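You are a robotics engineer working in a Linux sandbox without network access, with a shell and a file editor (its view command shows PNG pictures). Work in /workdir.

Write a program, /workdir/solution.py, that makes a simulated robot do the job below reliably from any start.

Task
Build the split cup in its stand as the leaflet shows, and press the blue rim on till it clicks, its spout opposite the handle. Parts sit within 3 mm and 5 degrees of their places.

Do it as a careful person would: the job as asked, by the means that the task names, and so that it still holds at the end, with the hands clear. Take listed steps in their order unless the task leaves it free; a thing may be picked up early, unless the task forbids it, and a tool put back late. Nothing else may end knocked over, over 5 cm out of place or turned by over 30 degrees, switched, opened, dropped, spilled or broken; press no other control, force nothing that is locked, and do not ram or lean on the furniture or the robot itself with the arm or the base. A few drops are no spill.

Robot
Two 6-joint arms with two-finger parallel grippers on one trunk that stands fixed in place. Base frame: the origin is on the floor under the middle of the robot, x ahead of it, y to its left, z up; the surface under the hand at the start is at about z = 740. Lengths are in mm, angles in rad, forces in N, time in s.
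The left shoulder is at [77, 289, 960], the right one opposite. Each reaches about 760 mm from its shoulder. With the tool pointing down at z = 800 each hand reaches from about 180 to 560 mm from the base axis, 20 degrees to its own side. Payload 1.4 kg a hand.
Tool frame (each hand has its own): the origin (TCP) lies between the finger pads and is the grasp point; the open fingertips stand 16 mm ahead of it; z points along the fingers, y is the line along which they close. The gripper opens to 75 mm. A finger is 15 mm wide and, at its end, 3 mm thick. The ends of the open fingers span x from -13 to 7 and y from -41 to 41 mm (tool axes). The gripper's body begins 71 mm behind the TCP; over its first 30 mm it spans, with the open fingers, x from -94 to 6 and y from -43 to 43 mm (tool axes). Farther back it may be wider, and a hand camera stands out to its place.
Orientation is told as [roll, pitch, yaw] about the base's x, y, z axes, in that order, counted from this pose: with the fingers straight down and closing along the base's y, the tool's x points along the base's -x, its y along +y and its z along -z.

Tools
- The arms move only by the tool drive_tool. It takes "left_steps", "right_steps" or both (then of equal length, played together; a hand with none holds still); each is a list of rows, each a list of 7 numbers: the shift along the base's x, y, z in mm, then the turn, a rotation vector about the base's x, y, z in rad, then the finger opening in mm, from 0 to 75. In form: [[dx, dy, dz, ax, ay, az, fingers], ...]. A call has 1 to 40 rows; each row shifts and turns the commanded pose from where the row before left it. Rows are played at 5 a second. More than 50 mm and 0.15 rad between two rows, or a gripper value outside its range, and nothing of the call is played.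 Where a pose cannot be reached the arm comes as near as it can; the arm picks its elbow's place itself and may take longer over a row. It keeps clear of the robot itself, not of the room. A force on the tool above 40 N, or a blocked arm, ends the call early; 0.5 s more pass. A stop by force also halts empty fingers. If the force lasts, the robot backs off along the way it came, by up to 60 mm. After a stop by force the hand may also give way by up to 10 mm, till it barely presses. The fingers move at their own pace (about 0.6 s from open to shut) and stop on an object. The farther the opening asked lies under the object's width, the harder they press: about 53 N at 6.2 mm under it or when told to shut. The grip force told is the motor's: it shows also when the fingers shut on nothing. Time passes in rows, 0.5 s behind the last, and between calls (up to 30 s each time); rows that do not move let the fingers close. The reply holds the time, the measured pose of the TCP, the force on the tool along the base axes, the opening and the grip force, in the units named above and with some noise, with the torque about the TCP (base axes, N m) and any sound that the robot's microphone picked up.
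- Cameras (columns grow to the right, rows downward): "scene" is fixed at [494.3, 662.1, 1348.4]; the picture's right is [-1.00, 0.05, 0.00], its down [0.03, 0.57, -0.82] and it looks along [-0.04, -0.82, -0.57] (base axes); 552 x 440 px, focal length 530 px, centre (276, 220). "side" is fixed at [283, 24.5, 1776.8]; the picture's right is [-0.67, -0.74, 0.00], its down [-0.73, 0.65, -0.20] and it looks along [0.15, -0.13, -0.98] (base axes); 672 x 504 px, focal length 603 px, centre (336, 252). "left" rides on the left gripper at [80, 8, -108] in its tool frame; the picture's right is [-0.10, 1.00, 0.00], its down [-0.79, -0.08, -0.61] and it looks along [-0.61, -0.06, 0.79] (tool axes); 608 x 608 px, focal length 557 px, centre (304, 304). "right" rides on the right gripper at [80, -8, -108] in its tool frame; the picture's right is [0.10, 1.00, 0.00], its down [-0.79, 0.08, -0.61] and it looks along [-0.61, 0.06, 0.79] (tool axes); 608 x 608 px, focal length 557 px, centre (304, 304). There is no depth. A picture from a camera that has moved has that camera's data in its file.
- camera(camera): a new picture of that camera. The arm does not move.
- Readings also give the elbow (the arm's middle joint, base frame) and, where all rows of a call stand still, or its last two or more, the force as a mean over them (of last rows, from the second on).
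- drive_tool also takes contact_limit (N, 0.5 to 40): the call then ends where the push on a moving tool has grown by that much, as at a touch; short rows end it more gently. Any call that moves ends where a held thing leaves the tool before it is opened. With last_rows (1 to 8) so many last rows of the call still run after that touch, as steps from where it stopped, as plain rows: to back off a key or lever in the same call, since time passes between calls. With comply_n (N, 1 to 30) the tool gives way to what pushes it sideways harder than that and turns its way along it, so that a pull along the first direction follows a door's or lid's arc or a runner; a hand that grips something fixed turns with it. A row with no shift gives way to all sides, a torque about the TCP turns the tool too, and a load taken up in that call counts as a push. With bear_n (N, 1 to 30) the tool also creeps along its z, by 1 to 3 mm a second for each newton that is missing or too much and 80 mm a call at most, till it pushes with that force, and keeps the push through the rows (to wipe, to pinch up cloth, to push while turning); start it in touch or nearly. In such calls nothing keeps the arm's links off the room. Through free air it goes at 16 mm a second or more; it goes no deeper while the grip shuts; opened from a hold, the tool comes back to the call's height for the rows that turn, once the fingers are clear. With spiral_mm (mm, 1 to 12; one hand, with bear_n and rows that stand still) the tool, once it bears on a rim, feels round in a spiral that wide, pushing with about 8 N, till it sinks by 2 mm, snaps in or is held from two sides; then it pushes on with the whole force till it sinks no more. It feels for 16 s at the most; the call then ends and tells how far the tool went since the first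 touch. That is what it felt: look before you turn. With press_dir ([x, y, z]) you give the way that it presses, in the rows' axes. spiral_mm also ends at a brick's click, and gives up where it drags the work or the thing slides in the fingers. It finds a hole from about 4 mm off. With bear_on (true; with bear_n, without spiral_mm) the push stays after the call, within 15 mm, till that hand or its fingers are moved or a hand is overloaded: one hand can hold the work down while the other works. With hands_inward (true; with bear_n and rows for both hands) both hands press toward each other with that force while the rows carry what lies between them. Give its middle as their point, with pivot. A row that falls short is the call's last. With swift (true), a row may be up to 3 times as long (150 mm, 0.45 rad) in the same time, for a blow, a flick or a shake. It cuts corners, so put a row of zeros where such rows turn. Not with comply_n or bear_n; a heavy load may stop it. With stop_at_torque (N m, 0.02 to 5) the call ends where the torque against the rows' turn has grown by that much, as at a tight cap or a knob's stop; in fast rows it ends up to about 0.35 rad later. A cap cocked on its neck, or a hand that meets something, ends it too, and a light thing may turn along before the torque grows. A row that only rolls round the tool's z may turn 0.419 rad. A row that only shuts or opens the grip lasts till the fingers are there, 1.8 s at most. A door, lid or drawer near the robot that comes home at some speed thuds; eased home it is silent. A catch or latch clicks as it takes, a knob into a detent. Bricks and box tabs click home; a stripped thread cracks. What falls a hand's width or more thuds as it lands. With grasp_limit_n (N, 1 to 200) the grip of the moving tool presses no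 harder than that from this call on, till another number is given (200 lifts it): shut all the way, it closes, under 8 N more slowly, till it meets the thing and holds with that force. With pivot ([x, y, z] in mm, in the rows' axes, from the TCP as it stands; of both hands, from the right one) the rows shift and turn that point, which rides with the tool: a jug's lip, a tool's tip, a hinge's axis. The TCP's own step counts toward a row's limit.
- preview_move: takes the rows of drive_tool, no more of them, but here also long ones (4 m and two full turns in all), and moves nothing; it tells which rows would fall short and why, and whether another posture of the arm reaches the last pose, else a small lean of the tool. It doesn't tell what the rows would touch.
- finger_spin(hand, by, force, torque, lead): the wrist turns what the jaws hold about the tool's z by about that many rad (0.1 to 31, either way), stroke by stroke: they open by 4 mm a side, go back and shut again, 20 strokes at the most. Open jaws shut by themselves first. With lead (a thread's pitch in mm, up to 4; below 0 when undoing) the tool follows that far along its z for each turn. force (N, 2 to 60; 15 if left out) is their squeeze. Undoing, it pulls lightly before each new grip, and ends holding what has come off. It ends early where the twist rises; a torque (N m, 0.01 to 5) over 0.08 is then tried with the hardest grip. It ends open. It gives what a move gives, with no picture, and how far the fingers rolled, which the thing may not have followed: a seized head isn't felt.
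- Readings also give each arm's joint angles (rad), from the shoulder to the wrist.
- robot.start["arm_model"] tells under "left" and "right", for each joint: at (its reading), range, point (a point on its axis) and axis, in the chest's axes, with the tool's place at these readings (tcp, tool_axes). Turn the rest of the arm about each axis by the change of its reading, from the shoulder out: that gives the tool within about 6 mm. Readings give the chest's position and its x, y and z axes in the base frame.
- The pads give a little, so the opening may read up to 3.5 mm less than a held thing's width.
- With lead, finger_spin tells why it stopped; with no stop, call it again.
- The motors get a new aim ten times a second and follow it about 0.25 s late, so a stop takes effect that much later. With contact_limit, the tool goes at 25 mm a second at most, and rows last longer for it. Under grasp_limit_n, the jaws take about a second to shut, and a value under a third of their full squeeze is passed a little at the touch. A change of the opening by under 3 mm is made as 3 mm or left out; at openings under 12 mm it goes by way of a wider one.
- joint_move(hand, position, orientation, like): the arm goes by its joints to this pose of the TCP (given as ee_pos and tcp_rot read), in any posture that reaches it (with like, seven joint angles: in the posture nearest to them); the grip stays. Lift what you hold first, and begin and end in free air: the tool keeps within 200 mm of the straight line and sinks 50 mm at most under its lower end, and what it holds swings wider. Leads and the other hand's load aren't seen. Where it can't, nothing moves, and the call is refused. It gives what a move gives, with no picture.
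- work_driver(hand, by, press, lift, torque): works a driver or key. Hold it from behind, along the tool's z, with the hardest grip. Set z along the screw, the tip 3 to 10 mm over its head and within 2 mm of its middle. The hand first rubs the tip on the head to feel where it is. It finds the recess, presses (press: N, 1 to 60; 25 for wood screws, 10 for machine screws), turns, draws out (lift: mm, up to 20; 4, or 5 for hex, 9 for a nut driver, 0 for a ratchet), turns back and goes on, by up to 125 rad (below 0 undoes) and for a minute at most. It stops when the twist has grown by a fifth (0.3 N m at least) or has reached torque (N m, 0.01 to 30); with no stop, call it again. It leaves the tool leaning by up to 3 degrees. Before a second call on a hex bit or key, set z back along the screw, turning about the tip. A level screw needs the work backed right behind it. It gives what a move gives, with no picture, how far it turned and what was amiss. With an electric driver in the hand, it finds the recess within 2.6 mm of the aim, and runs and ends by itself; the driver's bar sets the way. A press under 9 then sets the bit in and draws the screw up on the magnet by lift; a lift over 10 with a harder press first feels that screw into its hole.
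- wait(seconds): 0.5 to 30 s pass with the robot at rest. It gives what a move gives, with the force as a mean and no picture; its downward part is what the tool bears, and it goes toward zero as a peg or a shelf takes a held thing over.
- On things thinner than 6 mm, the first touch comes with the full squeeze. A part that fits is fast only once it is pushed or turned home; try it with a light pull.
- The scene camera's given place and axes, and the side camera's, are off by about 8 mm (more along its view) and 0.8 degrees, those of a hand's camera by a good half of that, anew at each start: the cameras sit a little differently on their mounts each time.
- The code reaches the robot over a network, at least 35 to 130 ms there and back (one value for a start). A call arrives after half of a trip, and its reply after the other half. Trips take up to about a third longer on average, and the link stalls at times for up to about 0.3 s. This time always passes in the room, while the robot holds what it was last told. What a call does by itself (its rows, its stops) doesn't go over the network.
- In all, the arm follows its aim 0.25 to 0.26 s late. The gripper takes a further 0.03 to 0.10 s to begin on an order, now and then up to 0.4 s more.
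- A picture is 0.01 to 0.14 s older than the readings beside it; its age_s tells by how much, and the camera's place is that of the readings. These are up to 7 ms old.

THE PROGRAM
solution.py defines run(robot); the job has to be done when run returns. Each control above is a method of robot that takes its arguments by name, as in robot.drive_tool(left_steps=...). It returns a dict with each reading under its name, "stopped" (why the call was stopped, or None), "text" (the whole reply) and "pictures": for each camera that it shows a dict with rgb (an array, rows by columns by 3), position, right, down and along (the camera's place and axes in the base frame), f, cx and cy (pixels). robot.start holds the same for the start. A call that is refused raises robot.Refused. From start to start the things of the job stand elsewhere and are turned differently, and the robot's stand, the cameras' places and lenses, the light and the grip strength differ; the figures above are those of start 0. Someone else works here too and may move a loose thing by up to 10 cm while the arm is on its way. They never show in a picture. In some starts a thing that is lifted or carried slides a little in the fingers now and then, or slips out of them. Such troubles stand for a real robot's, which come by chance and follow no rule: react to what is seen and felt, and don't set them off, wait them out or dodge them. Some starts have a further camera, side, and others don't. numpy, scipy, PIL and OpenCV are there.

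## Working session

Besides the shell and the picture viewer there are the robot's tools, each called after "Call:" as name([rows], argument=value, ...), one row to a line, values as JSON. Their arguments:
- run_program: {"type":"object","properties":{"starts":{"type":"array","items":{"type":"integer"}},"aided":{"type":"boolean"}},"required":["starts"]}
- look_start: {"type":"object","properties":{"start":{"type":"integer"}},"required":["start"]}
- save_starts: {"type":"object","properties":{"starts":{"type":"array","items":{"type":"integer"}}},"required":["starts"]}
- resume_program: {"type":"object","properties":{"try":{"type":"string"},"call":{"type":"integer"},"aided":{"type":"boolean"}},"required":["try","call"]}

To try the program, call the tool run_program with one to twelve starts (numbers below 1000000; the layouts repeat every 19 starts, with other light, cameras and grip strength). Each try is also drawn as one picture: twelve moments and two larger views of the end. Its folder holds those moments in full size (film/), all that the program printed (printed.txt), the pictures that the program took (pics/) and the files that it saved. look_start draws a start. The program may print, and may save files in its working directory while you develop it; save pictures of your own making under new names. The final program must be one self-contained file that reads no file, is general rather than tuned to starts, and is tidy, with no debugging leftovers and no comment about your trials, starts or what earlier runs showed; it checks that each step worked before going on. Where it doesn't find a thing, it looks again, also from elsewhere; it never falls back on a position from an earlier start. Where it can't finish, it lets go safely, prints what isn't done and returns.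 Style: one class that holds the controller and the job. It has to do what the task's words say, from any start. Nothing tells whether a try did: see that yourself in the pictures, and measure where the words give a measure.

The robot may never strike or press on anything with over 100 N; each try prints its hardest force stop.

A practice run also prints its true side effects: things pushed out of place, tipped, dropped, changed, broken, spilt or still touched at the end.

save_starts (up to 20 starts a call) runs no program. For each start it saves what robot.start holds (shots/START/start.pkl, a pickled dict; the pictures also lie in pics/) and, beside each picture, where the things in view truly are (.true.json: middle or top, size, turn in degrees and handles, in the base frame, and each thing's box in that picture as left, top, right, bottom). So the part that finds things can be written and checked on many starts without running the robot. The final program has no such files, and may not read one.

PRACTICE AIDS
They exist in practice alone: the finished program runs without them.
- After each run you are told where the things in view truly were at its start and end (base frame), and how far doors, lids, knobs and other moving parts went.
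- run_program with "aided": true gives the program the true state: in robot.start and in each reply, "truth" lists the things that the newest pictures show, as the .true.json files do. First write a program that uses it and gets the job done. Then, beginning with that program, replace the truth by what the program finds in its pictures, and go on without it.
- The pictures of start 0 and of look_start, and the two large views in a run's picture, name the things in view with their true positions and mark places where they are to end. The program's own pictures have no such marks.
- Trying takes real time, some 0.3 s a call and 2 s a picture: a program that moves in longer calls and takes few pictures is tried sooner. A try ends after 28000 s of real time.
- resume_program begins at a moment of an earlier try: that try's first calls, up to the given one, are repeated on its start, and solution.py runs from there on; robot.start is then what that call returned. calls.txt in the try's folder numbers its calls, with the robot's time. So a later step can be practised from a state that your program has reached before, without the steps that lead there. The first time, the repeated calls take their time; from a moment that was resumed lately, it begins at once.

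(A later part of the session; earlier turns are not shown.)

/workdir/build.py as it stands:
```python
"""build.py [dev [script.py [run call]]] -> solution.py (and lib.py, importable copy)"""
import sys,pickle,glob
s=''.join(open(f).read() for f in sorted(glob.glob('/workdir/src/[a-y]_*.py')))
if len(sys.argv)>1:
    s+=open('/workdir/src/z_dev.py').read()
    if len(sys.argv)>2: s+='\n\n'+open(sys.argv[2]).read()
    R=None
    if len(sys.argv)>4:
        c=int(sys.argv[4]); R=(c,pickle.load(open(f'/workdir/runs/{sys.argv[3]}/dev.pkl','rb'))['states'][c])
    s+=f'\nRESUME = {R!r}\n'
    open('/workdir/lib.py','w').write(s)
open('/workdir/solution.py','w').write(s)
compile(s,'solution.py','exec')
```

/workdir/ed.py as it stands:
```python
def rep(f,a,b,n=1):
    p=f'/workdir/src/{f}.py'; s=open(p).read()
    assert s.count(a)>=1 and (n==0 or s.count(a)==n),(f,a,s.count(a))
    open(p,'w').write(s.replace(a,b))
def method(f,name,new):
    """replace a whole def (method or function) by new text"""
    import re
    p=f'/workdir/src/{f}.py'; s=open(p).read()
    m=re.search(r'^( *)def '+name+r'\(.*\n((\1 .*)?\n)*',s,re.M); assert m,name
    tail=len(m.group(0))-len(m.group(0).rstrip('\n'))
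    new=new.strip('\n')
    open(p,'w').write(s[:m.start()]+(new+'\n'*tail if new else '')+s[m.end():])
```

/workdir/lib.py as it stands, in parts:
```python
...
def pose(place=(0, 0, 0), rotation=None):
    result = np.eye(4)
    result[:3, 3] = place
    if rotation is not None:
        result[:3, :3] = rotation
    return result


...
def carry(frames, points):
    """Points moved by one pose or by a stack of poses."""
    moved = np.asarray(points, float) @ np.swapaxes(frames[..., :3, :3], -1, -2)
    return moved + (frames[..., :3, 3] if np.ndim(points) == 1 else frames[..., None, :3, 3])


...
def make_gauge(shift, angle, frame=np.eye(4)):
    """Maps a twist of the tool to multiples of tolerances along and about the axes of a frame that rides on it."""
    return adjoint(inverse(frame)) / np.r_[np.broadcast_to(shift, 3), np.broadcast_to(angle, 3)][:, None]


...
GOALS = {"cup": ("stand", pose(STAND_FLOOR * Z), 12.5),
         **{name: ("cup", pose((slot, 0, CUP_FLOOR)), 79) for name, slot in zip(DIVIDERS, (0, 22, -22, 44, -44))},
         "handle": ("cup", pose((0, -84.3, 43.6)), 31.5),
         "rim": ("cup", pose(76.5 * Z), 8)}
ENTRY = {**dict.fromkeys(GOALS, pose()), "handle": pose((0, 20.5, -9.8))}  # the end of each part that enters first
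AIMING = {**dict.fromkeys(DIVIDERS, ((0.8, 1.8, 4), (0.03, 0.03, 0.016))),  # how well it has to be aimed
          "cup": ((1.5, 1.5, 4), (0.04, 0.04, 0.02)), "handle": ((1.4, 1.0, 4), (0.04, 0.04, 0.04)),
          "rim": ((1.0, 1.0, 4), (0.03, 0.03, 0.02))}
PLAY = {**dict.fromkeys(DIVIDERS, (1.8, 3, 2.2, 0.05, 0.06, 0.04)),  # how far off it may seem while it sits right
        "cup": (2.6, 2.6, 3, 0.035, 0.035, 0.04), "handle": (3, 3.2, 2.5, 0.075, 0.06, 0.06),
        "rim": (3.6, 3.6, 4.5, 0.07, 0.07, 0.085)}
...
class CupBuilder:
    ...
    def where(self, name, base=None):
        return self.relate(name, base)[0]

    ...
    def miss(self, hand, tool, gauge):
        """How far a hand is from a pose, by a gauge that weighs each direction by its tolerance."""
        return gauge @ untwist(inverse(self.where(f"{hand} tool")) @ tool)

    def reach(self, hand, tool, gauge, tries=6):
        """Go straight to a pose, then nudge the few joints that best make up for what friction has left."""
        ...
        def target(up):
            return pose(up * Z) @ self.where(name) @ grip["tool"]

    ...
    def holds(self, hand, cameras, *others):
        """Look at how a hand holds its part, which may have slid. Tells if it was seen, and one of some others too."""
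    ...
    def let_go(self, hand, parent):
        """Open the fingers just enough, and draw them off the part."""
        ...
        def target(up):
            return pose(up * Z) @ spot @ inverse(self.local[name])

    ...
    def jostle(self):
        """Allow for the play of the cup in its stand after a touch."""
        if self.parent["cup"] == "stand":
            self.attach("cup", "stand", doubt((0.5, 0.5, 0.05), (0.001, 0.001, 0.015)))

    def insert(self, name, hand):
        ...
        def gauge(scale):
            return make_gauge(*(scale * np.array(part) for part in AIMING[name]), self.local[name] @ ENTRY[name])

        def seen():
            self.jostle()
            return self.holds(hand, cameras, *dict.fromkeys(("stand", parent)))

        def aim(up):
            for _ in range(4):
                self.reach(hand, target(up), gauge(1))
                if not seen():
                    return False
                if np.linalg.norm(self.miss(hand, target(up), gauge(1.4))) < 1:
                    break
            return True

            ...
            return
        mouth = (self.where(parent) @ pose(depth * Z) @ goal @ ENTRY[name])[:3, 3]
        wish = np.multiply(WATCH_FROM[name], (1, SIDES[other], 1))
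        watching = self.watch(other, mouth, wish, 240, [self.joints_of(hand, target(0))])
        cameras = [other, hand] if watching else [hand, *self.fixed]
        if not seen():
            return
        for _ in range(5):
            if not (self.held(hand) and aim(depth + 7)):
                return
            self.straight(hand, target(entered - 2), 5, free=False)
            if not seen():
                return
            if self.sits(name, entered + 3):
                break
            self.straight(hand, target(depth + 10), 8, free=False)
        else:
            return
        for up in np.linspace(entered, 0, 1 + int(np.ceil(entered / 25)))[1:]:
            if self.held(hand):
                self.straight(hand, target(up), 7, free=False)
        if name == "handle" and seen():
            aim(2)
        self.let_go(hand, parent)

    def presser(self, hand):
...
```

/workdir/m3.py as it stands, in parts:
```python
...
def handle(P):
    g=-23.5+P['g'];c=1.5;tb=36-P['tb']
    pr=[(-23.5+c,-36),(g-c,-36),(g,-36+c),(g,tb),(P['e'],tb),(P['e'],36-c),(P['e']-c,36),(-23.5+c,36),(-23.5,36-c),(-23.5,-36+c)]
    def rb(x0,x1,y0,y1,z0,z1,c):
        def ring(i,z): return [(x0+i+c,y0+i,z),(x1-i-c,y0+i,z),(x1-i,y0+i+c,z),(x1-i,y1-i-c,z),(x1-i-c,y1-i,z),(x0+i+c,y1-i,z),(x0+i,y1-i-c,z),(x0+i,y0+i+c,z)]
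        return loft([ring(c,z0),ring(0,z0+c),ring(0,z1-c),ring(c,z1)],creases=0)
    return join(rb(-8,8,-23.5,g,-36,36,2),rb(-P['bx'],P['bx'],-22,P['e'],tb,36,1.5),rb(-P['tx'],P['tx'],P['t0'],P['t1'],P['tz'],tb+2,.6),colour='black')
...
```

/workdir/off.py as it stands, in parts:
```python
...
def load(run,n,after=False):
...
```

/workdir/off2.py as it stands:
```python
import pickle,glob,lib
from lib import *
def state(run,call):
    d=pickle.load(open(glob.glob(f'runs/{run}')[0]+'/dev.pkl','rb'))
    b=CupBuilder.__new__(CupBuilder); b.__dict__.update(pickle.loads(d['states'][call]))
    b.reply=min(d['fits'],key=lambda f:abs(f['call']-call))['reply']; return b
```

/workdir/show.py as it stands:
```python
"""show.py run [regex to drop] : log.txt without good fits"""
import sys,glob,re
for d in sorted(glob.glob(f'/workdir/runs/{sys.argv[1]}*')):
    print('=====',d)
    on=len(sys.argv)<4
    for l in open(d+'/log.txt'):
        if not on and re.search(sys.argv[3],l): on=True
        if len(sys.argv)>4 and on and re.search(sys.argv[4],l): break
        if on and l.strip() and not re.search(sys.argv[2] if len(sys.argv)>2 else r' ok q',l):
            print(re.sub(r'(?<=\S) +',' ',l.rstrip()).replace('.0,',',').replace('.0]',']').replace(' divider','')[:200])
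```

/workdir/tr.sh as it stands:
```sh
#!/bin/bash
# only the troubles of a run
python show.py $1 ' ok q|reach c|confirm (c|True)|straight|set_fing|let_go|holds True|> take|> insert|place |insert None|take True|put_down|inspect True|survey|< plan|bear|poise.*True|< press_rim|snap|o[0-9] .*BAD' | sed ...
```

Call:
run_program(starts=[133,134,135,136,137,138,139,140], aided=true)

```text
start 133: the program ran to its end; ended at 546 s after 372 calls; force stops 0; side effects: none; picture: runs/029_start133/film.png
truly, at the start (base frame, mm): split cup middle [525.0, 148.0, 791.0], turned 0.0 degrees; wide divider middle [470.0, -305.0, 801.0], turned -90.0 degrees; medium divider middle [470.0, -185.0, 801.0], turned -90.0 degrees; medium divider middle [470.0, -345.0, 801.0], turned -90.0 degrees; narrow divider middle [470.0, -267.0, 801.0], turned -90.0 degrees; narrow divider middle [470.0, -227.0, 801.0], turned -90.0 degrees; cup handle middle [554.0, 231.0, 772.0], turned -113.0 degrees; spout rim middle [630.0, -241.0, 765.0], turned 0.0 degrees; cup stand middle [505.0, -35.0, 763.0], turned -90.0 degrees; split cup board middle [555.0, -35.0, 777.0], turned -90.0 degrees
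truly, at the end (base frame, mm): split cup middle [498.0, -36.0, 809.0], turned -90.0 degrees; wide divider middle [505.0, -36.0, 823.0], turned -90.0 degrees; medium divider middle [506.0, -14.0, 823.0], turned -90.0 degrees; medium divider middle [505.0, -58.0, 823.0], turned -90.0 degrees; narrow divider middle [507.0, 8.0, 823.0], turned -90.0 degrees; narrow divider middle [507.0, -80.0, 823.0], turned -90.0 degrees; cup handle middle [422.0, -36.0, 812.0], turned -90.0 degrees; spout rim middle [519.0, -36.0, 860.0], turned -88.0 degrees
done ['cup', 'wide divider', 'first medium divider', 'second medium divider', 'first narrow divider', 'second narrow divider', 'handle', 'rim'] calls 372 pics 139 cpu 77 t 545.6

start 134: the program ran to its end; ended at 589 s after 404 calls; force stops 0; side effects: none; picture: runs/029_start134/film.png
truly, at the start (base frame, mm): split cup middle [607.0, 126.0, 791.0], turned 3.0 degrees; wide divider middle [470.0, -355.0, 801.0], turned -90.0 degrees; medium divider middle [470.0, -235.0, 801.0], turned -90.0 degrees; medium divider middle [470.0, -395.0, 801.0], turned -90.0 degrees; narrow divider middle [470.0, -317.0, 801.0], turned -90.0 degrees; narrow divider middle [470.0, -277.0, 801.0], turned -90.0 degrees; cup handle middle [417.0, 269.0, 757.0], turned -123.0 degrees; spout rim middle [630.0, -291.0, 765.0], turned 0.0 degrees; cup stand middle [505.0, -85.0, 763.0], turned -90.0 degrees; split cup board middle [555.0, -85.0, 777.0], turned -90.0 degrees
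truly, at the end (base frame, mm): split cup middle [497.0, -86.0, 809.0], turned -90.0 degrees; wide divider middle [505.0, -85.0, 823.0], turned -90.0 degrees; medium divider middle [505.0, -108.0, 823.0], turned -90.0 degrees; medium divider middle [505.0, -64.0, 823.0], turned -90.0 degrees; narrow divider middle [505.0, -41.0, 823.0], turned -90.0 degrees; narrow divider middle [506.0, -130.0, 823.0], turned -90.0 degrees; cup handle middle [421.0, -85.0, 812.0], turned -90.0 degrees; spout rim middle [518.0, -86.0, 860.0], turned -90.0 degrees
done ['cup', 'wide divider', 'first medium divider', 'second medium divider', 'first narrow divider', 'second narrow divider', 'handle', 'rim'] calls 404 pics 144 cpu 83 t 589.4

start 135: the program ran to its end; ended at 457 s after 339 calls; force stops 0; side effects: none; picture: runs/029_start135/film.png
truly, at the start (base frame, mm): split cup middle [602.0, 211.0, 791.0], turned -110.0 degrees; wide divider middle [470.0, -255.0, 801.0], turned -90.0 degrees; medium divider middle [470.0, -135.0, 801.0], turned -90.0 degrees; medium divider middle [470.0, -295.0, 801.0], turned -90.0 degrees; narrow divider middle [470.0, -216.0, 801.0], turned -90.0 degrees; narrow divider middle [470.0, -176.0, 801.0], turned -90.0 degrees; cup handle middle [334.0, 157.0, 748.0], turned 145.0 degrees; spout rim middle [630.0, -191.0, 765.0], turned 0.0 degrees; cup stand middle [505.0, 15.0, 763.0], turned -90.0 degrees; split cup board middle [555.0, 15.0, 777.0], turned -90.0 degrees
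truly, at the end (base frame, mm): split cup middle [498.0, 15.0, 809.0], turned -90.0 degrees; wide divider middle [504.0, 15.0, 823.0], turned -90.0 degrees; medium divider middle [504.0, -7.0, 823.0], turned -90.0 degrees; medium divider middle [505.0, 37.0, 823.0], turned -90.0 degrees; narrow divider middle [506.0, 59.0, 823.0], turned -90.0 degrees; narrow divider middle [504.0, -29.0, 823.0], turned -90.0 degrees; cup handle middle [421.0, 14.0, 812.0], turned -90.0 degrees; spout rim middle [519.0, 15.0, 860.0], turned -89.0 degrees
done ['cup', 'wide divider', 'first medium divider', 'second medium divider', 'first narrow divider', 'second narrow divider', 'handle', 'rim'] calls 339 pics 134 cpu 71 t 457.1

start 136: the program ran to its end; ended at 565 s after 376 calls; force stops 0; side effects: none; picture: runs/029_start136/film.png
truly, at the start (base frame, mm): split cup middle [522.0, 82.0, 791.0], turned 94.0 degrees; wide divider middle [470.0, -405.0, 801.0], turned -90.0 degrees; medium divider middle [470.0, -285.0, 801.0], turned -90.0 degrees; medium divider middle [470.0, -445.0, 801.0], turned -90.0 degrees; narrow divider middle [470.0, -367.0, 801.0], turned -90.0 degrees; narrow divider middle [470.0, -327.0, 801.0], turned -90.0 degrees; cup handle middle [487.0, 233.0, 772.0], turned -176.0 degrees; spout rim middle [630.0, -341.0, 765.0], turned 0.0 degrees; cup stand middle [505.0, -135.0, 763.0], turned -90.0 degrees; split cup board middle [555.0, -135.0, 777.0], turned -90.0 degrees
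truly, at the end (base frame, mm): split cup middle [498.0, -136.0, 809.0], turned -90.0 degrees; wide divider middle [506.0, -135.0, 823.0], turned -90.0 degrees; medium divider middle [506.0, -157.0, 823.0], turned -90.0 degrees; medium divider middle [505.0, -114.0, 823.0], turned -90.0 degrees; narrow divider middle [505.0, -92.0, 823.0], turned -90.0 degrees; narrow divider middle [505.0, -180.0, 823.0], turned -90.0 degrees; cup handle middle [421.0, -136.0, 812.0], turned -90.0 degrees; spout rim middle [519.0, -136.0, 860.0], turned -91.0 degrees; cup stand middle [505.0, -135.0, 763.0], turned -90.0 degrees
done ['cup', 'wide divider', 'first medium divider', 'second medium divider', 'first narrow divider', 'second narrow divider', 'handle', 'rim'] calls 376 pics 136 cpu 83 t 564.6

start 137: the program ran to its end; ended at 548 s after 383 calls; force stops 0; side effects: none; picture: runs/029_start137/film.png
truly, at the start (base frame, mm): split cup middle [549.0, 207.0, 791.0], turned 10.0 degrees; wide divider middle [470.0, -255.0, 801.0], turned -90.0 degrees; medium divider middle [470.0, -135.0, 801.0], turned -90.0 degrees; medium divider middle [470.0, -295.0, 801.0], turned -90.0 degrees; narrow divider middle [470.0, -217.0, 801.0], turned -90.0 degrees; narrow divider middle [470.0, -177.0, 801.0], turned -90.0 degrees; cup handle middle [476.0, 370.0, 757.0], turned -49.0 degrees; spout rim middle [616.0, -171.0, 765.0], turned -88.0 degrees; cup stand middle [505.0, 15.0, 763.0], turned -90.0 degrees; split cup board middle [555.0, 15.0, 777.0], turned -90.0 degrees
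truly, at the end (base frame, mm): split cup middle [498.0, 14.0, 809.0], turned -88.0 degrees; wide divider middle [505.0, 15.0, 823.0], turned -88.0 degrees; medium divider middle [506.0, -7.0, 823.0], turned -88.0 degrees; medium divider middle [505.0, 36.0, 823.0], turned -88.0 degrees; narrow divider middle [505.0, 59.0, 823.0], turned -88.0 degrees; narrow divider middle [507.0, -29.0, 823.0], turned -88.0 degrees; cup handle middle [421.0, 12.0, 812.0], turned -88.0 degrees; spout rim middle [518.0, 15.0, 860.0], turned -87.0 degrees
done ['cup', 'wide divider', 'first medium divider', 'second medium divider', 'first narrow divider', 'second narrow divider', 'handle', 'rim'] calls 383 pics 152 cpu 89 t 547.8

start 138: the program ran to its end; ended at 497 s after 348 calls; force stops 0; side effects: none; picture: runs/029_start138/film.png
truly, at the start (base frame, mm): split cup middle [566.0, 150.0, 791.0], turned -2.0 degrees; wide divider middle [470.0, -305.0, 801.0], turned -90.0 degrees; medium divider middle [470.0, -185.0, 801.0], turned -90.0 degrees; medium divider middle [470.0, -345.0, 801.0], turned -90.0 degrees; narrow divider middle [470.0, -267.0, 801.0], turned -90.0 degrees; narrow divider middle [470.0, -227.0, 801.0], turned -90.0 degrees; cup handle middle [471.0, 332.0, 757.0], turned -48.0 degrees; spout rim middle [630.0, -241.0, 765.0], turned 0.0 degrees; cup stand middle [505.0, -35.0, 763.0], turned -90.0 degrees; split cup board middle [555.0, -35.0, 777.0], turned -90.0 degrees
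truly, at the end (base frame, mm): split cup middle [498.0, -35.0, 809.0], turned -90.0 degrees; wide divider middle [505.0, -35.0, 823.0], turned -90.0 degrees; medium divider middle [506.0, -57.0, 823.0], turned -90.0 degrees; medium divider middle [506.0, -13.0, 823.0], turned -90.0 degrees; narrow divider middle [507.0, 9.0, 823.0], turned -90.0 degrees; narrow divider middle [507.0, -79.0, 823.0], turned -90.0 degrees; cup handle middle [422.0, -36.0, 812.0], turned -90.0 degrees; spout rim middle [519.0, -34.0, 860.0], turned -87.0 degrees
done ['cup', 'wide divider', 'first medium divider', 'second medium divider', 'first narrow divider', 'second narrow divider', 'handle', 'rim'] calls 348 pics 132 cpu 74 t 496.9

start 139: the program ran to its end; ended at 587 s after 399 calls; force stops 0; side effects: none; picture: runs/029_start139/film.png
truly, at the start (base frame, mm): split cup middle [575.0, 198.0, 791.0], turned 0.0 degrees; wide divider middle [520.0, -255.0, 801.0], turned -90.0 degrees; medium divider middle [520.0, -135.0, 801.0], turned -90.0 degrees; medium divider middle [520.0, -295.0, 801.0], turned -90.0 degrees; narrow divider middle [520.0, -216.0, 801.0], turned -90.0 degrees; narrow divider middle [520.0, -176.0, 801.0], turned -90.0 degrees; cup handle middle [484.0, 331.0, 757.0], turned -25.0 degrees; spout rim middle [680.0, -191.0, 765.0], turned 0.0 degrees; cup stand middle [555.0, 15.0, 763.0], turned -90.0 degrees; split cup board middle [605.0, 15.0, 777.0], turned -90.0 degrees
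truly, at the end (base frame, mm): split cup middle [548.0, 16.0, 809.0], turned -89.0 degrees; wide divider middle [556.0, 16.0, 823.0], turned -89.0 degrees; medium divider middle [557.0, -6.0, 823.0], turned -89.0 degrees; medium divider middle [556.0, 38.0, 823.0], turned -89.0 degrees; narrow divider middle [557.0, 60.0, 823.0], turned -90.0 degrees; narrow divider middle [557.0, -28.0, 823.0], turned -89.0 degrees; cup handle middle [472.0, 15.0, 812.0], turned -89.0 degrees; spout rim middle [569.0, 17.0, 860.0], turned -87.0 degrees
done ['cup', 'wide divider', 'first medium divider', 'second medium divider', 'first narrow divider', 'second narrow divider', 'handle', 'rim'] calls 399 pics 138 cpu 78 t 587.4

start 140: the program ran to its end; ended at 483 s after 334 calls; force stops 0; side effects: none; picture: runs/029_start140/film.png
truly, at the start (base frame, mm): split cup middle [520.0, 172.0, 791.0], turned -15.0 degrees; wide divider middle [470.0, -305.0, 801.0], turned -90.0 degrees; medium divider middle [470.0, -185.0, 801.0], turned -90.0 degrees; medium divider middle [470.0, -345.0, 801.0], turned -90.0 degrees; narrow divider middle [470.0, -267.0, 801.0], turned -90.0 degrees; narrow divider middle [470.0, -227.0, 801.0], turned -90.0 degrees; cup handle middle [405.0, 204.0, 757.0], turned 33.0 degrees; spout rim middle [619.0, -260.0, 765.0], turned -167.0 degrees; cup stand middle [505.0, -35.0, 763.0], turned -90.0 degrees; split cup board middle [555.0, -35.0, 777.0], turned -90.0 degrees
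truly, at the end (base frame, mm): split cup middle [497.0, -36.0, 809.0], turned -90.0 degrees; wide divider middle [505.0, -36.0, 823.0], turned -90.0 degrees; medium divider middle [505.0, -58.0, 823.0], turned -90.0 degrees; medium divider middle [504.0, -14.0, 823.0], turned -90.0 degrees; narrow divider middle [506.0, 7.0, 823.0], turned -90.0 degrees; narrow divider middle [506.0, -80.0, 823.0], turned -90.0 degrees; cup handle middle [421.0, -36.0, 812.0], turned -90.0 degrees; spout rim middle [518.0, -35.0, 860.0], turned -87.0 degrees
done ['cup', 'wide divider', 'first medium divider', 'second medium divider', 'first narrow divider', 'second narrow divider', 'handle', 'rim'] calls 334 pics 126 cpu 72 t 483.3
```

```bash
cd /workdir && ./tr.sh 029 | grep -v press_rim; cat t7.py; python t7.py 029 028_start13[12] 028_start128 027_start124 | cut -c1-200; awk '/> insert.*handle/,/> place.*rim/' runs/029_start137/log.txt | grep -v " stand \|reach" | cut -c1-170
```

```text
029_start133
< watch FAILED ('left', array([501.5, -38.1, 847.8]), array([-0.5, 0.7, 0.7]), 240)
o123 right rim BAD q0.54 e52 s74 [ -0.6 -0.6 3.6 8.2 -61.2 -4.8]
o133 right cup BAD q0.37 e2 s1 [ 0.9 -0.2 1.1 1.9 -6.3 6.6]
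029_start134
< relax RELAX right c342
029_start135
< watch FAILED ('right', array([501.4, 11.1, 778.7]), array([-0.8, -0.5, 0.6]), 240)
029_start136
029_start137
o13 left cup BAD q0.11 e-95 s2 [-1.1 -1.4 1.2 -1.3 -8.3 6.6]
< take False [550.8 211.6 791.3] true [522, 260, 791] 11.0 0 err [ 28.8 -48.4 0.3]
029_start138
< watch FAILED ('left', array([502.3, -32.3, 848. ]), array([-0.5, 0.7, 0.7]), 240)
029_start139
029_start140
import pickle,glob,sys,re,numpy as np
np.set_printoptions(precision=1,suppress=True,linewidth=200)
A=[]
for run in sorted(sum((glob.glob(f'runs/{a}*') for a in sys.argv[1:]),[])):
    if not glob.glob(run+'/dev.pkl'): continue
    d=pickle.load(open(run+'/dev.pkl','rb')); log=open(run+'/log.txt').read()
    marks=[int(c) for c in re.findall(r'> (?:place|press_rim|press_home) c(\d+)',log)][1:9]+[10**6]
    if len(marks)<9: continue
    last={};rows=[];k=0
    def row():
        s=np.array(last['cup stand']['centre']); c=last['split cup']; h=np.array(last['cup handle']['centre'])-s+(84.5,0,0)
        return [*(np.array(c['centre'])-s+(7.5,0,0))[:2],c['yaw']+90,*(h[:2] if abs(h[1])<10 else (0,0))]
    for f in d['fits']:
        while f['call']>marks[k]: rows.append(row()); k+=1
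        for t in f['reply'].get('truth') or []: last[t['name']]=t
    rows.append(row()); A.append(rows); rows=np.array(rows)
    print(run[5:],'cup y',rows[:,1],'yaw',rows[:,2],'handle y',rows[-3:,4])
print(np.mean(A,0).T); print(np.std(A,0).T)
027_start124 cup y [ 1.  0. -1. -1. -1. -1. -1. -1. -1.] yaw [0. 0. 0. 0. 0. 0. 1. 1. 1.] handle y [-2. -2. -2.]
028_start128 cup y [ 1.  0.  0.  0.  0. -1. -1. -1. -1.] yaw [1. 1. 0. 0. 0. 0. 1. 1. 1.] handle y [-2. -2. -2.]
028_start131 cup y [ 0.  0.  0.  0.  0.  0. -1.  0.  0.] yaw [0. 0. 0. 0. 0. 0. 1. 1. 1.] handle y [-2. -1. -2.]
028_start132 cup y [ 1.  1.  1.  0.  0.  0. -1. -1. -1.] yaw [0. 0. 0. 0. 0. 0. 1. 1. 1.] handle y [-2. -2. -2.]
029_start133 cup y [-1. -1. -1. -1. -1. -1. -1. -1. -1.] yaw [0. 0. 0. 0. 0. 0. 0. 0. 0.] handle y [-1. -1. -1.]
029_start134 cup y [ 1.  0.  0. -1. -1. -1. -1. -1. -1.] yaw [0. 0. 0. 0. 0. 0. 0. 0. 0.] handle y [0. 0. 0.]
029_start135 cup y [-1.  0.  0.  0.  0.  0.  0.  0.  0.] yaw [0. 0. 0. 0. 0. 0. 0. 0. 0.] handle y [-1. -1. -1.]
029_start136 cup y [-1. -1. -1. -1. -1. -1. -1. -1. -1.] yaw [0. 0. 0. 0. 0. 0. 0. 0. 0.] handle y [-1. -1. -1.]
029_start137 cup y [ 0.  1.  1.  1.  1.  0. -1. -1. -1.] yaw [0. 0. 0. 0. 0. 0. 2. 2. 2.] handle y [-3. -3. -3.]
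029_start138 cup y [1. 1. 1. 1. 0. 0. 0. 0. 0.] yaw [0. 0. 0. 0. 0. 0. 0. 0. 0.] handle y [-1. -1. -1.]
029_start139 cup y [1. 1. 1. 1. 1. 1. 1. 1. 1.] yaw [0. 0. 0. 1. 1. 0. 1. 1. 1.] handle y [-1.  0.  0.]
029_start140 cup y [ 0. -1. -1. -1. -1. -1. -1. -1. -1.] yaw [-1.  0.  0.  0.  0.  0.  0.  0.  0.] handle y [-1. -1. -1.]
[[-0.3 -0.1 -0.2 -0.2  0.   0.   0.   0.1  0.1]
 [ 0.2  0.1  0.  -0.2 -0.2 -0.4 -0.7 -0.6 -0.6]
 [ 0.   0.1  0.   0.1  0.1  0.   0.6  0.6  0.6]
 [ 0.   0.   0.   0.   0.   0.   0.2  0.4  0.5]
 [ 0.   0.   0.   0.   0.   0.  -1.4 -1.2 -1.3]]
[[0.4 0.6 0.6 0.5 0.5 0.5 0.5 0.5 0.5]
 [0.8 0.8 0.8 0.8 0.7 0.6 0.6 0.6 0.6]
 [0.4 0.3 0.  0.3 0.3 0.  0.6 0.6 0.6]
 [0.  0.  0.  0.  0.  0.  0.4 0.6 0.7]
 [0.  0.  0.  0.  0.  0.  0.8 0.8 0.8]]
  > insert c286 t414 handle
   o112 right cup ok q0.70 e87 s2 [ 1.9 -0.5  0.4 -0.5 -2.4  0.2]
   o113 left cup ok q0.62 e30 s3 [ 2.9  0.7  1.1 -0.8 -4.5  0.5]
   o112 right handle ok q0.73 e32 s2 [ 0.1 -0.6  0.4  3.6 -5.9 17.9]
   < holds True w13.3 off [-0.7 -3.2 55.8 -1.8  0.6  6.2] true [418.0, 14.0, 867.0] -89.0 1 err [ 3.9  7.1 -1.8]
   o114 right cup ok q0.70 e83 s0 [ 0.5 -0.3  0.4 -0.6 -3.  -2.1]
   o115 left cup ok q0.67 e33 s1 [-0.  -0.6 -0.4  2.1 -1.9  0.2]
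   o114 right handle ok q0.67 e27 s1 [-0.2  0.4  0.1  2.2  2.5  9.5]
   < holds True w13.3 off [ 1.  -0.9 40.1  1.5  3.7  7.7] true [420.0, 13.0, 851.0] -89.0 1 err [ 3.8  6.2 -1.9]
   < straight c295 [0.1 1.2 0.2] F[-0.9, 1.3, 4.0]
   o116 right cup ok q0.70 e82 s2 [ 1.2 -0.6  0.2  0.9 -4.1 14.3]
   o117 left cup ok q0.77 e28 s4 [ 0.6 -0.2 -0.   4.3  0.6 14.8]
   o116 right handle ok q0.71 e24 s0 [ 0.6 -0.3  0.1  1.3  3.   1.5]
   o117 left handle ok q0.67 e9 s1 [-1.6 -0.  -0.2  0.5  3.2 -1.5]
   < holds True w13.3 off [ -1.2   0.2  14.7   2.7   6.9 -23.6] true [421.0, 13.0, 826.0] -90.0 1 err [ 3.5  7.  -2.5]
   < straight c298 [-0.1  1.5 -1.4] F[0.1, -0.5, 3.9]
   o118 right cup ok q0.70 e83 s1 [ 0.6 -0.6  0.   2.1 -3.1 -4.2]
   o119 left cup ok q0.82 e18 s2 [ 0.3  0.   0.2  1.7 -0.1 10.6]
   o118 right handle ok q0.75 e21 s0 [ 0.4 -0.2 -0.2  1.5 -1.7 -1.2]
   o119 left handle ok q0.57 e7 s1 [-1.4 -0.  -0.  -0.2  3.9 -1.2]
   < holds True w13.3 off [ -1.    0.3   1.5  -1.3  -0.3 -30.3] true [421.0, 12.0, 813.0] -90.0 1 err [ 3.3  7.5 -2.6]
   o120 right cup ok q0.69 e82 s1 [ 0.4 -0.4  0.1  0.3 -2.8 -8.4]
   o121 left cup ok q0.81 e17 s2 [ 0.5  0.4  0.2  1.7 -0.2 10.8]
   o120 right handle ok q0.76 e21 s0 [ 0.5 -0.3  0.   0.7 -3.8 -1. ]
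   o121 left handle ok q0.56 e7 s1 [-1.1 -0.   0.1 -0.6  4.1 -0.9]
   < holds True w13.3 off [ -1.1   0.5   1.6  -0.7  -0.3 -30.6] true [421.0, 12.0, 813.0] -90.0 1 err [ 3.4  7.6 -2.5]
   > let_go c302 t439 
    < set_fingers left 22.3 -> 22.1 0.1
    < straight c305 [0.7 0.5 2.4] F[4.5, -3.1, -4.7]
  < insert None [424.1  19.4 810.7] true [421.0, 12.0, 813.0] -88.0 2 err [ 3.1  7.4 -2.3]
  o122 left cup ok q0.82 e32 s1 [ 1.   0.5 -0.2  0.6 -1.5  4.4]
  o122 left handle ok q0.59 e17 s5 [ -5.6   0.1   2.7  35.9  17.6 -20.2]
  o123 right cup ok q0.67 e80 s1 [ 0.5 -0.4  0.2 -1.7 -1.1 -8.1]
  o123 right handle ok q0.71 e33 s23 [ 6.6 -0.5 -2.4  3.4  9.9 14. ]
  < inspect True off [  1.7  -0.3   3.2  32.5  24.7 -35.3] true [421.0, 12.0, 813.0] -88.0 2 err [ 3.2  5.1 -1.7]
  o124 left cup ok q0.82 e32 s1 [ 0.9  0.1 -0.2  2.9 -1.8  5. ]
  o124 left handle ok q0.60 e16 s6 [ -4.1  -0.2  -0.1   1.7   3.6 -10.1]
  o125 right cup ok q0.70 e83 s1 [ 0.1  0.   0.3 -2.6 -0.7 -5.7]
  o125 right handle ok q0.73 e36 s5 [ 0.5 -0.1 -0.7 -1.2 -6.6 17. ]
  < inspect True off [  1.1  -0.1   3.   32.4  22.9 -27.6] true [421.0, 12.0, 813.0] -88.0 2 err [ 3.2  5.4 -2. ]
  o126 left cup ok q0.82 e32 s1 [ 1.   0.3 -0.2  3.8 -1.6  6.2]
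  o126 left handle ok q0.62 e17 s7 [-4.  -0.1 -0.2  1.6  1.4 -9.9]
  o127 right cup ok q0.71 e85 s1 [-0.   0.3  0.3 -2.6 -1.  -3.8]
  o127 right handle ok q0.75 e40 s2 [ 0.4  0.  -0.4 -1.1 -3.7 11. ]
  < inspect True off [  0.7   0.1   2.8  31.7  21.8 -24.1] true [421.0, 12.0, 813.0] -88.0 2 err [ 3.3  5.7 -2.2]
  o128 left cup ok q0.80 e30 s2 [ 1.1  0.2 -0.2  4.1 -1.6  6.9]
  o128 left handle ok q0.67 e20 s7 [-3.9 -0.2 -0.2  0.5  0.7 -9.7]
  o129 right cup ok q0.70 e84 s2 [-0.2  0.3  0.2 -3.7 -1.7 -3.2]
  o129 right handle ok q0.76 e40 s2 [ 0.3  0.1 -0.3 -1.2 -2.7  9.1]
  < inspect True off [  0.3   0.2   2.6  30.8  21.  -21.7] true [421.0, 12.0, 813.0] -88.0 2 err [ 3.3  5.9 -2.4]
  o130 left cup ok q0.81 e32 s1 [ 1.1  0.4 -0.1  2.9 -0.8  5.6]
  o130 left handle ok q0.65 e19 s5 [-3.3 -0.2 -0.1  1.   0.6 -8.6]
  o131 right cup ok q0.70 e84 s2 [-0.2  0.3  0.2 -5.1 -1.5 -2.4]
  o131 right handle ok q0.76 e40 s1 [ 0.4  0.  -0.2 -1.2 -2.1  6.7]
  < inspect True off [  0.1   0.3   2.5  30.5  20.5 -20.6] true [421.0, 12.0, 813.0] -88.0 2 err [ 3.4  6.  -2.5]
  > confirm c316 t446 handle
   o132 left cup ok q0.77 e123 s2 [-0.9 -0.1  0.9 -0.8  0.   6.7]
   o132 left rim ok q0.67 e62 s3 [ 3.7  1.6 -2.2  0.2  5.2 -9.7]
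   o132 left board ok q0.71 e46 s1 [-0.1  0.1 -0.7 -0.3  1.3  2.9]
   o132 left handle ok q0.68 e26 s1 [  0.6   0.8  23.7   2.5 -23.8  28.8]
  < confirm True [424.8  16.7 808.8] true [421.0, 12.0, 813.0] -88.0 2 err [ 3.8  4.7 -4.2]
  o133 left cup ok q0.76 e120 s1 [-0.6 -0.3  0.7 -0.6  1.8  4.7]
  o133 left handle ok q0.68 e25 s0 [-0.1 -0.  -0.1  1.   0.1  1. ]
  < inspect True off [ 0.3  0.2  1.  34.3 -3.5  2.1] true [421.0, 12.0, 813.0] -88.0 2 err [ 3.8  4.7 -4.3]
 < place None [424.8  16.7 808.7] true [421.0, 12.0, 813.0] -88.0 2 err [ 3.8  4.7 -4.3]
 > place c321 t458 rim
```

```bash
cd /workdir && cat > t17.py <<'EOF'
from off2 import *
import sys,re
np.set_printoptions(precision=1,suppress=True,linewidth=200)
A=[]
for run in sorted(sum((glob.glob(f'runs/{a}*') for a in sys.argv[1:]),[])):
    log=open(run+'/log.txt').read()
    m=re.findall(r'> insert c\d+ t\d+ handle([\s\S]*?)> let_go c(\d+)',log)
    if not m: continue
    d=pickle.load(open(run+'/dev.pkl','rb')); b=state(run[5:],int(m[-1][1]))
    sy=[t for f in d['fits'] for t in f['reply'].get('truth') or [] if t['name']=='cup stand'][0]['centre'][1]
    hs=[(float(o.split()[0]),float(o.split()[2]),float(y)-sy) for o,y in re.findall(r'holds True w\S+ off \[(.*?)\] true \[\S+ (\S+),',m[-1][0])]
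    pre=[h for h in hs if h[1]>31][-1]
    sock=carry(b.where('cup','stand'),(0,-64,60))[0]
    row=[pre[0],-pre[2],hs[-1][0],sock,hs[-1][0]+sock,-hs[-1][2]]; A.append(row)
    print(run[5:],np.array(row),len(hs))
print('pre est rel, pre true abs | end est rel, est socket, est abs, true abs'); print(np.mean(A,0),np.std(A,0))
EOF
python t17.py 027 028 029
```

```text
027_start124 [ 0.2  2.  -0.7  1.7  1.   2. ] 5
028_start125 [-0.5  2.  -0.3  0.6  0.3  1. ] 8
028_start126 [-1.1  1.  -1.8  1.8 -0.   1. ] 8
028_start127 [-1.2 -2.  -0.8  0.5 -0.3 -0. ] 5
028_start128 [ 0.2  2.  -0.2  1.6  1.4  2. ] 5
028_start129 [-1.2 -0.  -0.4  0.9  0.5  1. ] 6
028_start130 [-0.2  1.   0.   0.6  0.6  1. ] 5
028_start131 [-0.7  1.  -1.5  1.9  0.4  2. ] 5
028_start132 [-0.3  2.  -0.8  1.9  1.1  2. ] 10
029_start133 [ 1.   2.  -0.4  1.4  1.   1. ] 6
029_start134 [-1.2  1.  -0.6  0.4 -0.2  1. ] 7
029_start135 [-0.3  1.  -0.6  0.8  0.2  1. ] 8
029_start136 [-0.1  1.  -0.2  1.4  1.2  1. ] 5
029_start137 [ 1.   2.  -1.1  2.5  1.4  3. ] 5
029_start138 [1.  2.  0.1 0.2 0.3 1. ] 5
029_start139 [ 0.4  1.  -1.   0.8 -0.2 -0. ] 5
029_start140 [-1.1  1.  -0.7  1.2  0.5  1. ] 5
pre est rel, pre true abs | end est rel, est socket, est abs, true abs
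[-0.2  1.2 -0.6  1.2  0.5  1.2] [0.8 1.  0.5 0.6 0.5 0.7]
```

```bash
cd /workdir && python - <<'EOF'
from ed import *
rep('g_do','''        if name == "handle" and seen():
            aim(2)
        self.let_go(hand, parent)
''','''        if name == "handle":
            self.centre_socket(hand, cameras)
        self.let_go(hand, parent)

    def centre_socket(self, hand, cameras):
        """Turn the cup straight in its stand by the handle, while that is held in its socket."""
        for _ in range(4):
            self.jostle()
            if not self.holds(hand, cameras, "stand", "cup"):
                return
            astray = (self.where("cup", "stand") @ GOALS["handle"][1] @ ENTRY["handle"])[0, 3]
            if abs(astray) < 0.8:
                return
            self.reach(hand, pose(-astray * self.where("stand")[:3, 0]) @ self.where(f"{hand} tool"),
                       make_gauge((0.5, 1, 2), 0.03, self.local["handle"] @ ENTRY["handle"]))
''')
rep('g_do','''        def aim(up):
            for _ in range(4):
                self.reach(hand, target(up), gauge(1))
                if not seen():
                    return False
                if np.linalg.norm(self.miss(hand, target(up), gauge(1.4))) < 1:
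''','''        def aim():
            for _ in range(4):
                self.reach(hand, target(depth + 7), gauge(1))
                if not seen():
                    return False
                if np.linalg.norm(self.miss(hand, target(depth + 7), gauge(1.4))) < 1:
''')
rep('g_do','aim(depth + 7)','aim()')
rep('d_see','"handle": ((1.4, 1.0, 4)','"handle": ((1.1, 1.0, 4)')
rep('d_see','"handle": (3, 3.2, 2.5,','"handle": (3, 3.2, 3.2,')
EOF
cp -r src bak/src030 && python build.py dev && echo built
```

```text
built
```

Call:
run_program(starts=[137,141,142,143,144,145,150,151], aided=true)

```text
start 137: the program ran to its end; ended at 510 s after 355 calls; force stops 0; side effects: none; picture: runs/030_start137/film.png
truly, at the start (base frame, mm): split cup middle [549.0, 207.0, 791.0], turned 10.0 degrees; wide divider middle [470.0, -255.0, 801.0], turned -90.0 degrees; medium divider middle [470.0, -135.0, 801.0], turned -90.0 degrees; medium divider middle [470.0, -295.0, 801.0], turned -90.0 degrees; narrow divider middle [470.0, -217.0, 801.0], turned -90.0 degrees; narrow divider middle [470.0, -177.0, 801.0], turned -90.0 degrees; cup handle middle [476.0, 370.0, 757.0], turned -49.0 degrees; spout rim middle [616.0, -171.0, 765.0], turned -88.0 degrees; cup stand middle [505.0, 15.0, 763.0], turned -90.0 degrees; split cup board middle [555.0, 15.0, 777.0], turned -90.0 degrees
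truly, at the end (base frame, mm): split cup middle [498.0, 14.0, 809.0], turned -90.0 degrees; wide divider middle [505.0, 15.0, 823.0], turned -90.0 degrees; medium divider middle [507.0, -7.0, 823.0], turned -90.0 degrees; medium divider middle [506.0, 36.0, 823.0], turned -90.0 degrees; narrow divider middle [507.0, 58.0, 823.0], turned -90.0 degrees; narrow divider middle [506.0, -29.0, 823.0], turned -90.0 degrees; cup handle middle [422.0, 14.0, 812.0], turned -90.0 degrees; spout rim middle [519.0, 15.0, 860.0], turned -90.0 degrees
done ['cup', 'wide divider', 'first medium divider', 'second medium divider', 'first narrow divider', 'second narrow divider', 'handle', 'rim'] calls 355 pics 132 cpu 82 t 510.4

start 141: the program ran to its end; ended at 601 s after 397 calls; force stops 0; side effects: none; picture: runs/030_start141/film.png
truly, at the start (base frame, mm): split cup middle [603.0, 245.0, 791.0], turned -76.0 degrees; wide divider middle [470.0, -205.0, 801.0], turned -90.0 degrees; medium divider middle [470.0, -85.0, 801.0], turned -90.0 degrees; medium divider middle [470.0, -245.0, 801.0], turned -90.0 degrees; narrow divider middle [470.0, -167.0, 801.0], turned -90.0 degrees; narrow divider middle [470.0, -127.0, 801.0], turned -90.0 degrees; cup handle middle [362.0, 182.0, 748.0], turned -155.0 degrees; spout rim middle [627.0, -121.0, 765.0], turned 87.0 degrees; cup stand middle [505.0, 65.0, 763.0], turned -90.0 degrees; split cup board middle [555.0, 65.0, 777.0], turned -90.0 degrees
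truly, at the end (base frame, mm): split cup middle [498.0, 65.0, 809.0], turned -90.0 degrees; wide divider middle [504.0, 66.0, 823.0], turned -90.0 degrees; medium divider middle [504.0, 87.0, 823.0], turned -90.0 degrees; medium divider middle [505.0, 44.0, 823.0], turned -90.0 degrees; narrow divider middle [504.0, 22.0, 823.0], turned -90.0 degrees; narrow divider middle [506.0, 109.0, 823.0], turned -90.0 degrees; cup handle middle [421.0, 66.0, 812.0], turned -90.0 degrees; spout rim middle [519.0, 66.0, 860.0], turned -88.0 degrees
done ['cup', 'wide divider', 'first medium divider', 'second medium divider', 'first narrow divider', 'second narrow divider', 'handle', 'rim'] calls 397 pics 135 cpu 87 t 600.7

start 142: the program ran to its end; ended at 489 s after 337 calls; force stops 0; side effects: none; picture: runs/030_start142/film.png
truly, at the start (base frame, mm): split cup middle [557.0, 193.0, 791.0], turned -160.0 degrees; wide divider middle [470.0, -305.0, 801.0], turned -90.0 degrees; medium divider middle [470.0, -185.0, 801.0], turned -90.0 degrees; medium divider middle [470.0, -345.0, 801.0], turned -90.0 degrees; narrow divider middle [470.0, -267.0, 801.0], turned -90.0 degrees; narrow divider middle [470.0, -227.0, 801.0], turned -90.0 degrees; cup handle middle [415.0, 246.0, 757.0], turned 57.0 degrees; spout rim middle [630.0, -241.0, 765.0], turned 0.0 degrees; cup stand middle [505.0, -35.0, 763.0], turned -90.0 degrees; split cup board middle [555.0, -35.0, 777.0], turned -90.0 degrees
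truly, at the end (base frame, mm): split cup middle [498.0, -35.0, 809.0], turned -89.0 degrees; wide divider middle [505.0, -35.0, 823.0], turned -89.0 degrees; medium divider middle [506.0, -57.0, 823.0], turned -89.0 degrees; medium divider middle [506.0, -13.0, 823.0], turned -89.0 degrees; narrow divider middle [508.0, -79.0, 823.0], turned -89.0 degrees; narrow divider middle [505.0, 9.0, 823.0], turned -89.0 degrees; cup handle middle [421.0, -36.0, 812.0], turned -89.0 degrees; spout rim middle [519.0, -35.0, 860.0], turned -88.0 degrees
done ['cup', 'wide divider', 'first medium divider', 'second medium divider', 'first narrow divider', 'second narrow divider', 'handle', 'rim'] calls 337 pics 129 cpu 81 t 489.1

start 143: the program ran to its end; ended at 528 s after 374 calls; force stops 0; side effects: none; picture: runs/030_start143/film.png
truly, at the start (base frame, mm): split cup middle [555.0, 196.0, 791.0], turned -21.0 degrees; wide divider middle [470.0, -255.0, 801.0], turned -90.0 degrees; medium divider middle [470.0, -135.0, 801.0], turned -90.0 degrees; medium divider middle [470.0, -295.0, 801.0], turned -90.0 degrees; narrow divider middle [470.0, -216.0, 801.0], turned -90.0 degrees; narrow divider middle [470.0, -176.0, 801.0], turned -90.0 degrees; cup handle middle [459.0, 462.0, 748.0], turned 64.0 degrees; spout rim middle [630.0, -191.0, 765.0], turned 0.0 degrees; cup stand middle [505.0, 15.0, 763.0], turned -90.0 degrees; split cup board middle [555.0, 15.0, 777.0], turned -90.0 degrees
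truly, at the end (base frame, mm): split cup middle [497.0, 15.0, 809.0], turned -90.0 degrees; wide divider middle [503.0, 15.0, 823.0], turned -90.0 degrees; medium divider middle [505.0, 37.0, 823.0], turned -90.0 degrees; medium divider middle [504.0, -7.0, 823.0], turned -90.0 degrees; narrow divider middle [506.0, 59.0, 823.0], turned -90.0 degrees; narrow divider middle [504.0, -29.0, 823.0], turned -90.0 degrees; cup handle middle [420.0, 15.0, 812.0], turned -90.0 degrees; spout rim middle [518.0, 16.0, 860.0], turned -88.0 degrees
done ['cup', 'wide divider', 'first medium divider', 'second medium divider', 'first narrow divider', 'second narrow divider', 'handle', 'rim'] calls 374 pics 136 cpu 85 t 528.3

start 144: the program ran to its end; ended at 580 s after 400 calls; force stops 0; side effects: none; picture: runs/030_start144/film.png
truly, at the start (base frame, mm): split cup middle [581.0, 228.0, 791.0], turned -19.0 degrees; wide divider middle [520.0, -255.0, 801.0], turned -90.0 degrees; medium divider middle [520.0, -135.0, 801.0], turned -90.0 degrees; medium divider middle [520.0, -295.0, 801.0], turned -90.0 degrees; narrow divider middle [520.0, -217.0, 801.0], turned -90.0 degrees; narrow divider middle [520.0, -177.0, 801.0], turned -90.0 degrees; cup handle middle [513.0, 427.0, 757.0], turned -57.0 degrees; spout rim middle [680.0, -191.0, 765.0], turned 0.0 degrees; cup stand middle [555.0, 15.0, 763.0], turned -90.0 degrees; split cup board middle [605.0, 15.0, 777.0], turned -90.0 degrees
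truly, at the end (base frame, mm): split cup middle [547.0, 15.0, 809.0], turned -90.0 degrees; wide divider middle [554.0, 15.0, 823.0], turned -90.0 degrees; medium divider middle [555.0, 37.0, 823.0], turned -90.0 degrees; medium divider middle [555.0, -7.0, 823.0], turned -90.0 degrees; narrow divider middle [556.0, 59.0, 823.0], turned -90.0 degrees; narrow divider middle [555.0, -30.0, 823.0], turned -90.0 degrees; cup handle middle [471.0, 15.0, 812.0], turned -90.0 degrees; spout rim middle [568.0, 15.0, 860.0], turned -88.0 degrees
done ['cup', 'wide divider', 'first medium divider', 'second medium divider', 'first narrow divider', 'second narrow divider', 'handle', 'rim'] calls 400 pics 153 cpu 97 t 579.6

start 145: the program ran to its end; ended at 677 s after 459 calls; force stops 0; side effects: none; picture: runs/030_start145/film.png
truly, at the start (base frame, mm): split cup middle [645.0, 121.0, 791.0], turned -1.0 degrees; wide divider middle [520.0, -355.0, 801.0], turned -90.0 degrees; medium divider middle [520.0, -235.0, 801.0], turned -90.0 degrees; medium divider middle [520.0, -395.0, 801.0], turned -90.0 degrees; narrow divider middle [520.0, -317.0, 801.0], turned -90.0 degrees; narrow divider middle [520.0, -277.0, 801.0], turned -90.0 degrees; cup handle middle [482.0, 212.0, 757.0], turned -76.0 degrees; spout rim middle [680.0, -291.0, 765.0], turned 0.0 degrees; cup stand middle [555.0, -85.0, 763.0], turned -90.0 degrees; split cup board middle [605.0, -85.0, 777.0], turned -90.0 degrees
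truly, at the end (base frame, mm): split cup middle [547.0, -85.0, 809.0], turned -91.0 degrees; wide divider middle [555.0, -85.0, 823.0], turned -91.0 degrees; medium divider middle [554.0, -63.0, 823.0], turned -91.0 degrees; medium divider middle [553.0, -107.0, 823.0], turned -91.0 degrees; narrow divider middle [556.0, -41.0, 823.0], turned -91.0 degrees; narrow divider middle [554.0, -129.0, 823.0], turned -91.0 degrees; cup handle middle [471.0, -84.0, 812.0], turned -91.0 degrees; spout rim middle [568.0, -85.0, 860.0], turned -91.0 degrees
done ['cup', 'wide divider', 'first medium divider', 'second medium divider', 'first narrow divider', 'second narrow divider', 'handle', 'rim'] calls 459 pics 164 cpu 102 t 676.8

start 150: the program ran to its end; ended at 606 s after 433 calls; force stops 0; side effects: none; picture: runs/030_start150/film.png
truly, at the start (base frame, mm): split cup middle [623.0, 134.0, 791.0], turned -170.0 degrees; wide divider middle [520.0, -355.0, 801.0], turned -90.0 degrees; medium divider middle [520.0, -235.0, 801.0], turned -90.0 degrees; medium divider middle [520.0, -395.0, 801.0], turned -90.0 degrees; narrow divider middle [520.0, -317.0, 801.0], turned -90.0 degrees; narrow divider middle [520.0, -277.0, 801.0], turned -90.0 degrees; cup handle middle [489.0, 255.0, 757.0], turned -62.0 degrees; spout rim middle [680.0, -271.0, 765.0], turned -100.0 degrees; cup stand middle [555.0, -85.0, 763.0], turned -90.0 degrees; split cup board middle [605.0, -85.0, 777.0], turned -90.0 degrees
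truly, at the end (base frame, mm): split cup middle [547.0, -85.0, 809.0], turned -90.0 degrees; wide divider middle [554.0, -85.0, 823.0], turned -90.0 degrees; medium divider middle [555.0, -63.0, 823.0], turned -90.0 degrees; medium divider middle [555.0, -107.0, 823.0], turned -90.0 degrees; narrow divider middle [555.0, -41.0, 823.0], turned -90.0 degrees; narrow divider middle [556.0, -129.0, 823.0], turned -90.0 degrees; cup handle middle [470.0, -85.0, 812.0], turned -90.0 degrees; spout rim middle [568.0, -85.0, 860.0], turned -90.0 degrees
done ['cup', 'wide divider', 'first medium divider', 'second medium divider', 'first narrow divider', 'second narrow divider', 'handle', 'rim'] calls 433 pics 156 cpu 98 t 606.2

start 151: the program ran to its end; ended at 547 s after 355 calls; force stops 0; side effects: none; picture: runs/030_start151/film.png
truly, at the start (base frame, mm): split cup middle [578.0, 154.0, 791.0], turned -100.0 degrees; wide divider middle [470.0, -305.0, 801.0], turned -90.0 degrees; medium divider middle [470.0, -185.0, 801.0], turned -90.0 degrees; medium divider middle [470.0, -345.0, 801.0], turned -90.0 degrees; narrow divider middle [470.0, -267.0, 801.0], turned -90.0 degrees; narrow divider middle [470.0, -227.0, 801.0], turned -90.0 degrees; cup handle middle [432.0, 271.0, 757.0], turned -53.0 degrees; spout rim middle [630.0, -241.0, 765.0], turned 0.0 degrees; cup stand middle [505.0, -35.0, 763.0], turned -90.0 degrees; split cup board middle [555.0, -35.0, 777.0], turned -90.0 degrees
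truly, at the end (base frame, mm): split cup middle [497.0, -35.0, 809.0], turned -90.0 degrees; wide divider middle [504.0, -35.0, 823.0], turned -90.0 degrees; medium divider middle [504.0, -57.0, 823.0], turned -90.0 degrees; medium divider middle [505.0, -13.0, 823.0], turned -90.0 degrees; narrow divider middle [505.0, 9.0, 823.0], turned -90.0 degrees; narrow divider middle [504.0, -78.0, 823.0], turned -90.0 degrees; cup handle middle [420.0, -34.0, 812.0], turned -90.0 degrees; spout rim middle [518.0, -35.0, 860.0], turned -90.0 degrees
done ['cup', 'wide divider', 'first medium divider', 'second medium divider', 'first narrow divider', 'second narrow divider', 'handle', 'rim'] calls 355 pics 130 cpu 83 t 547.2
```

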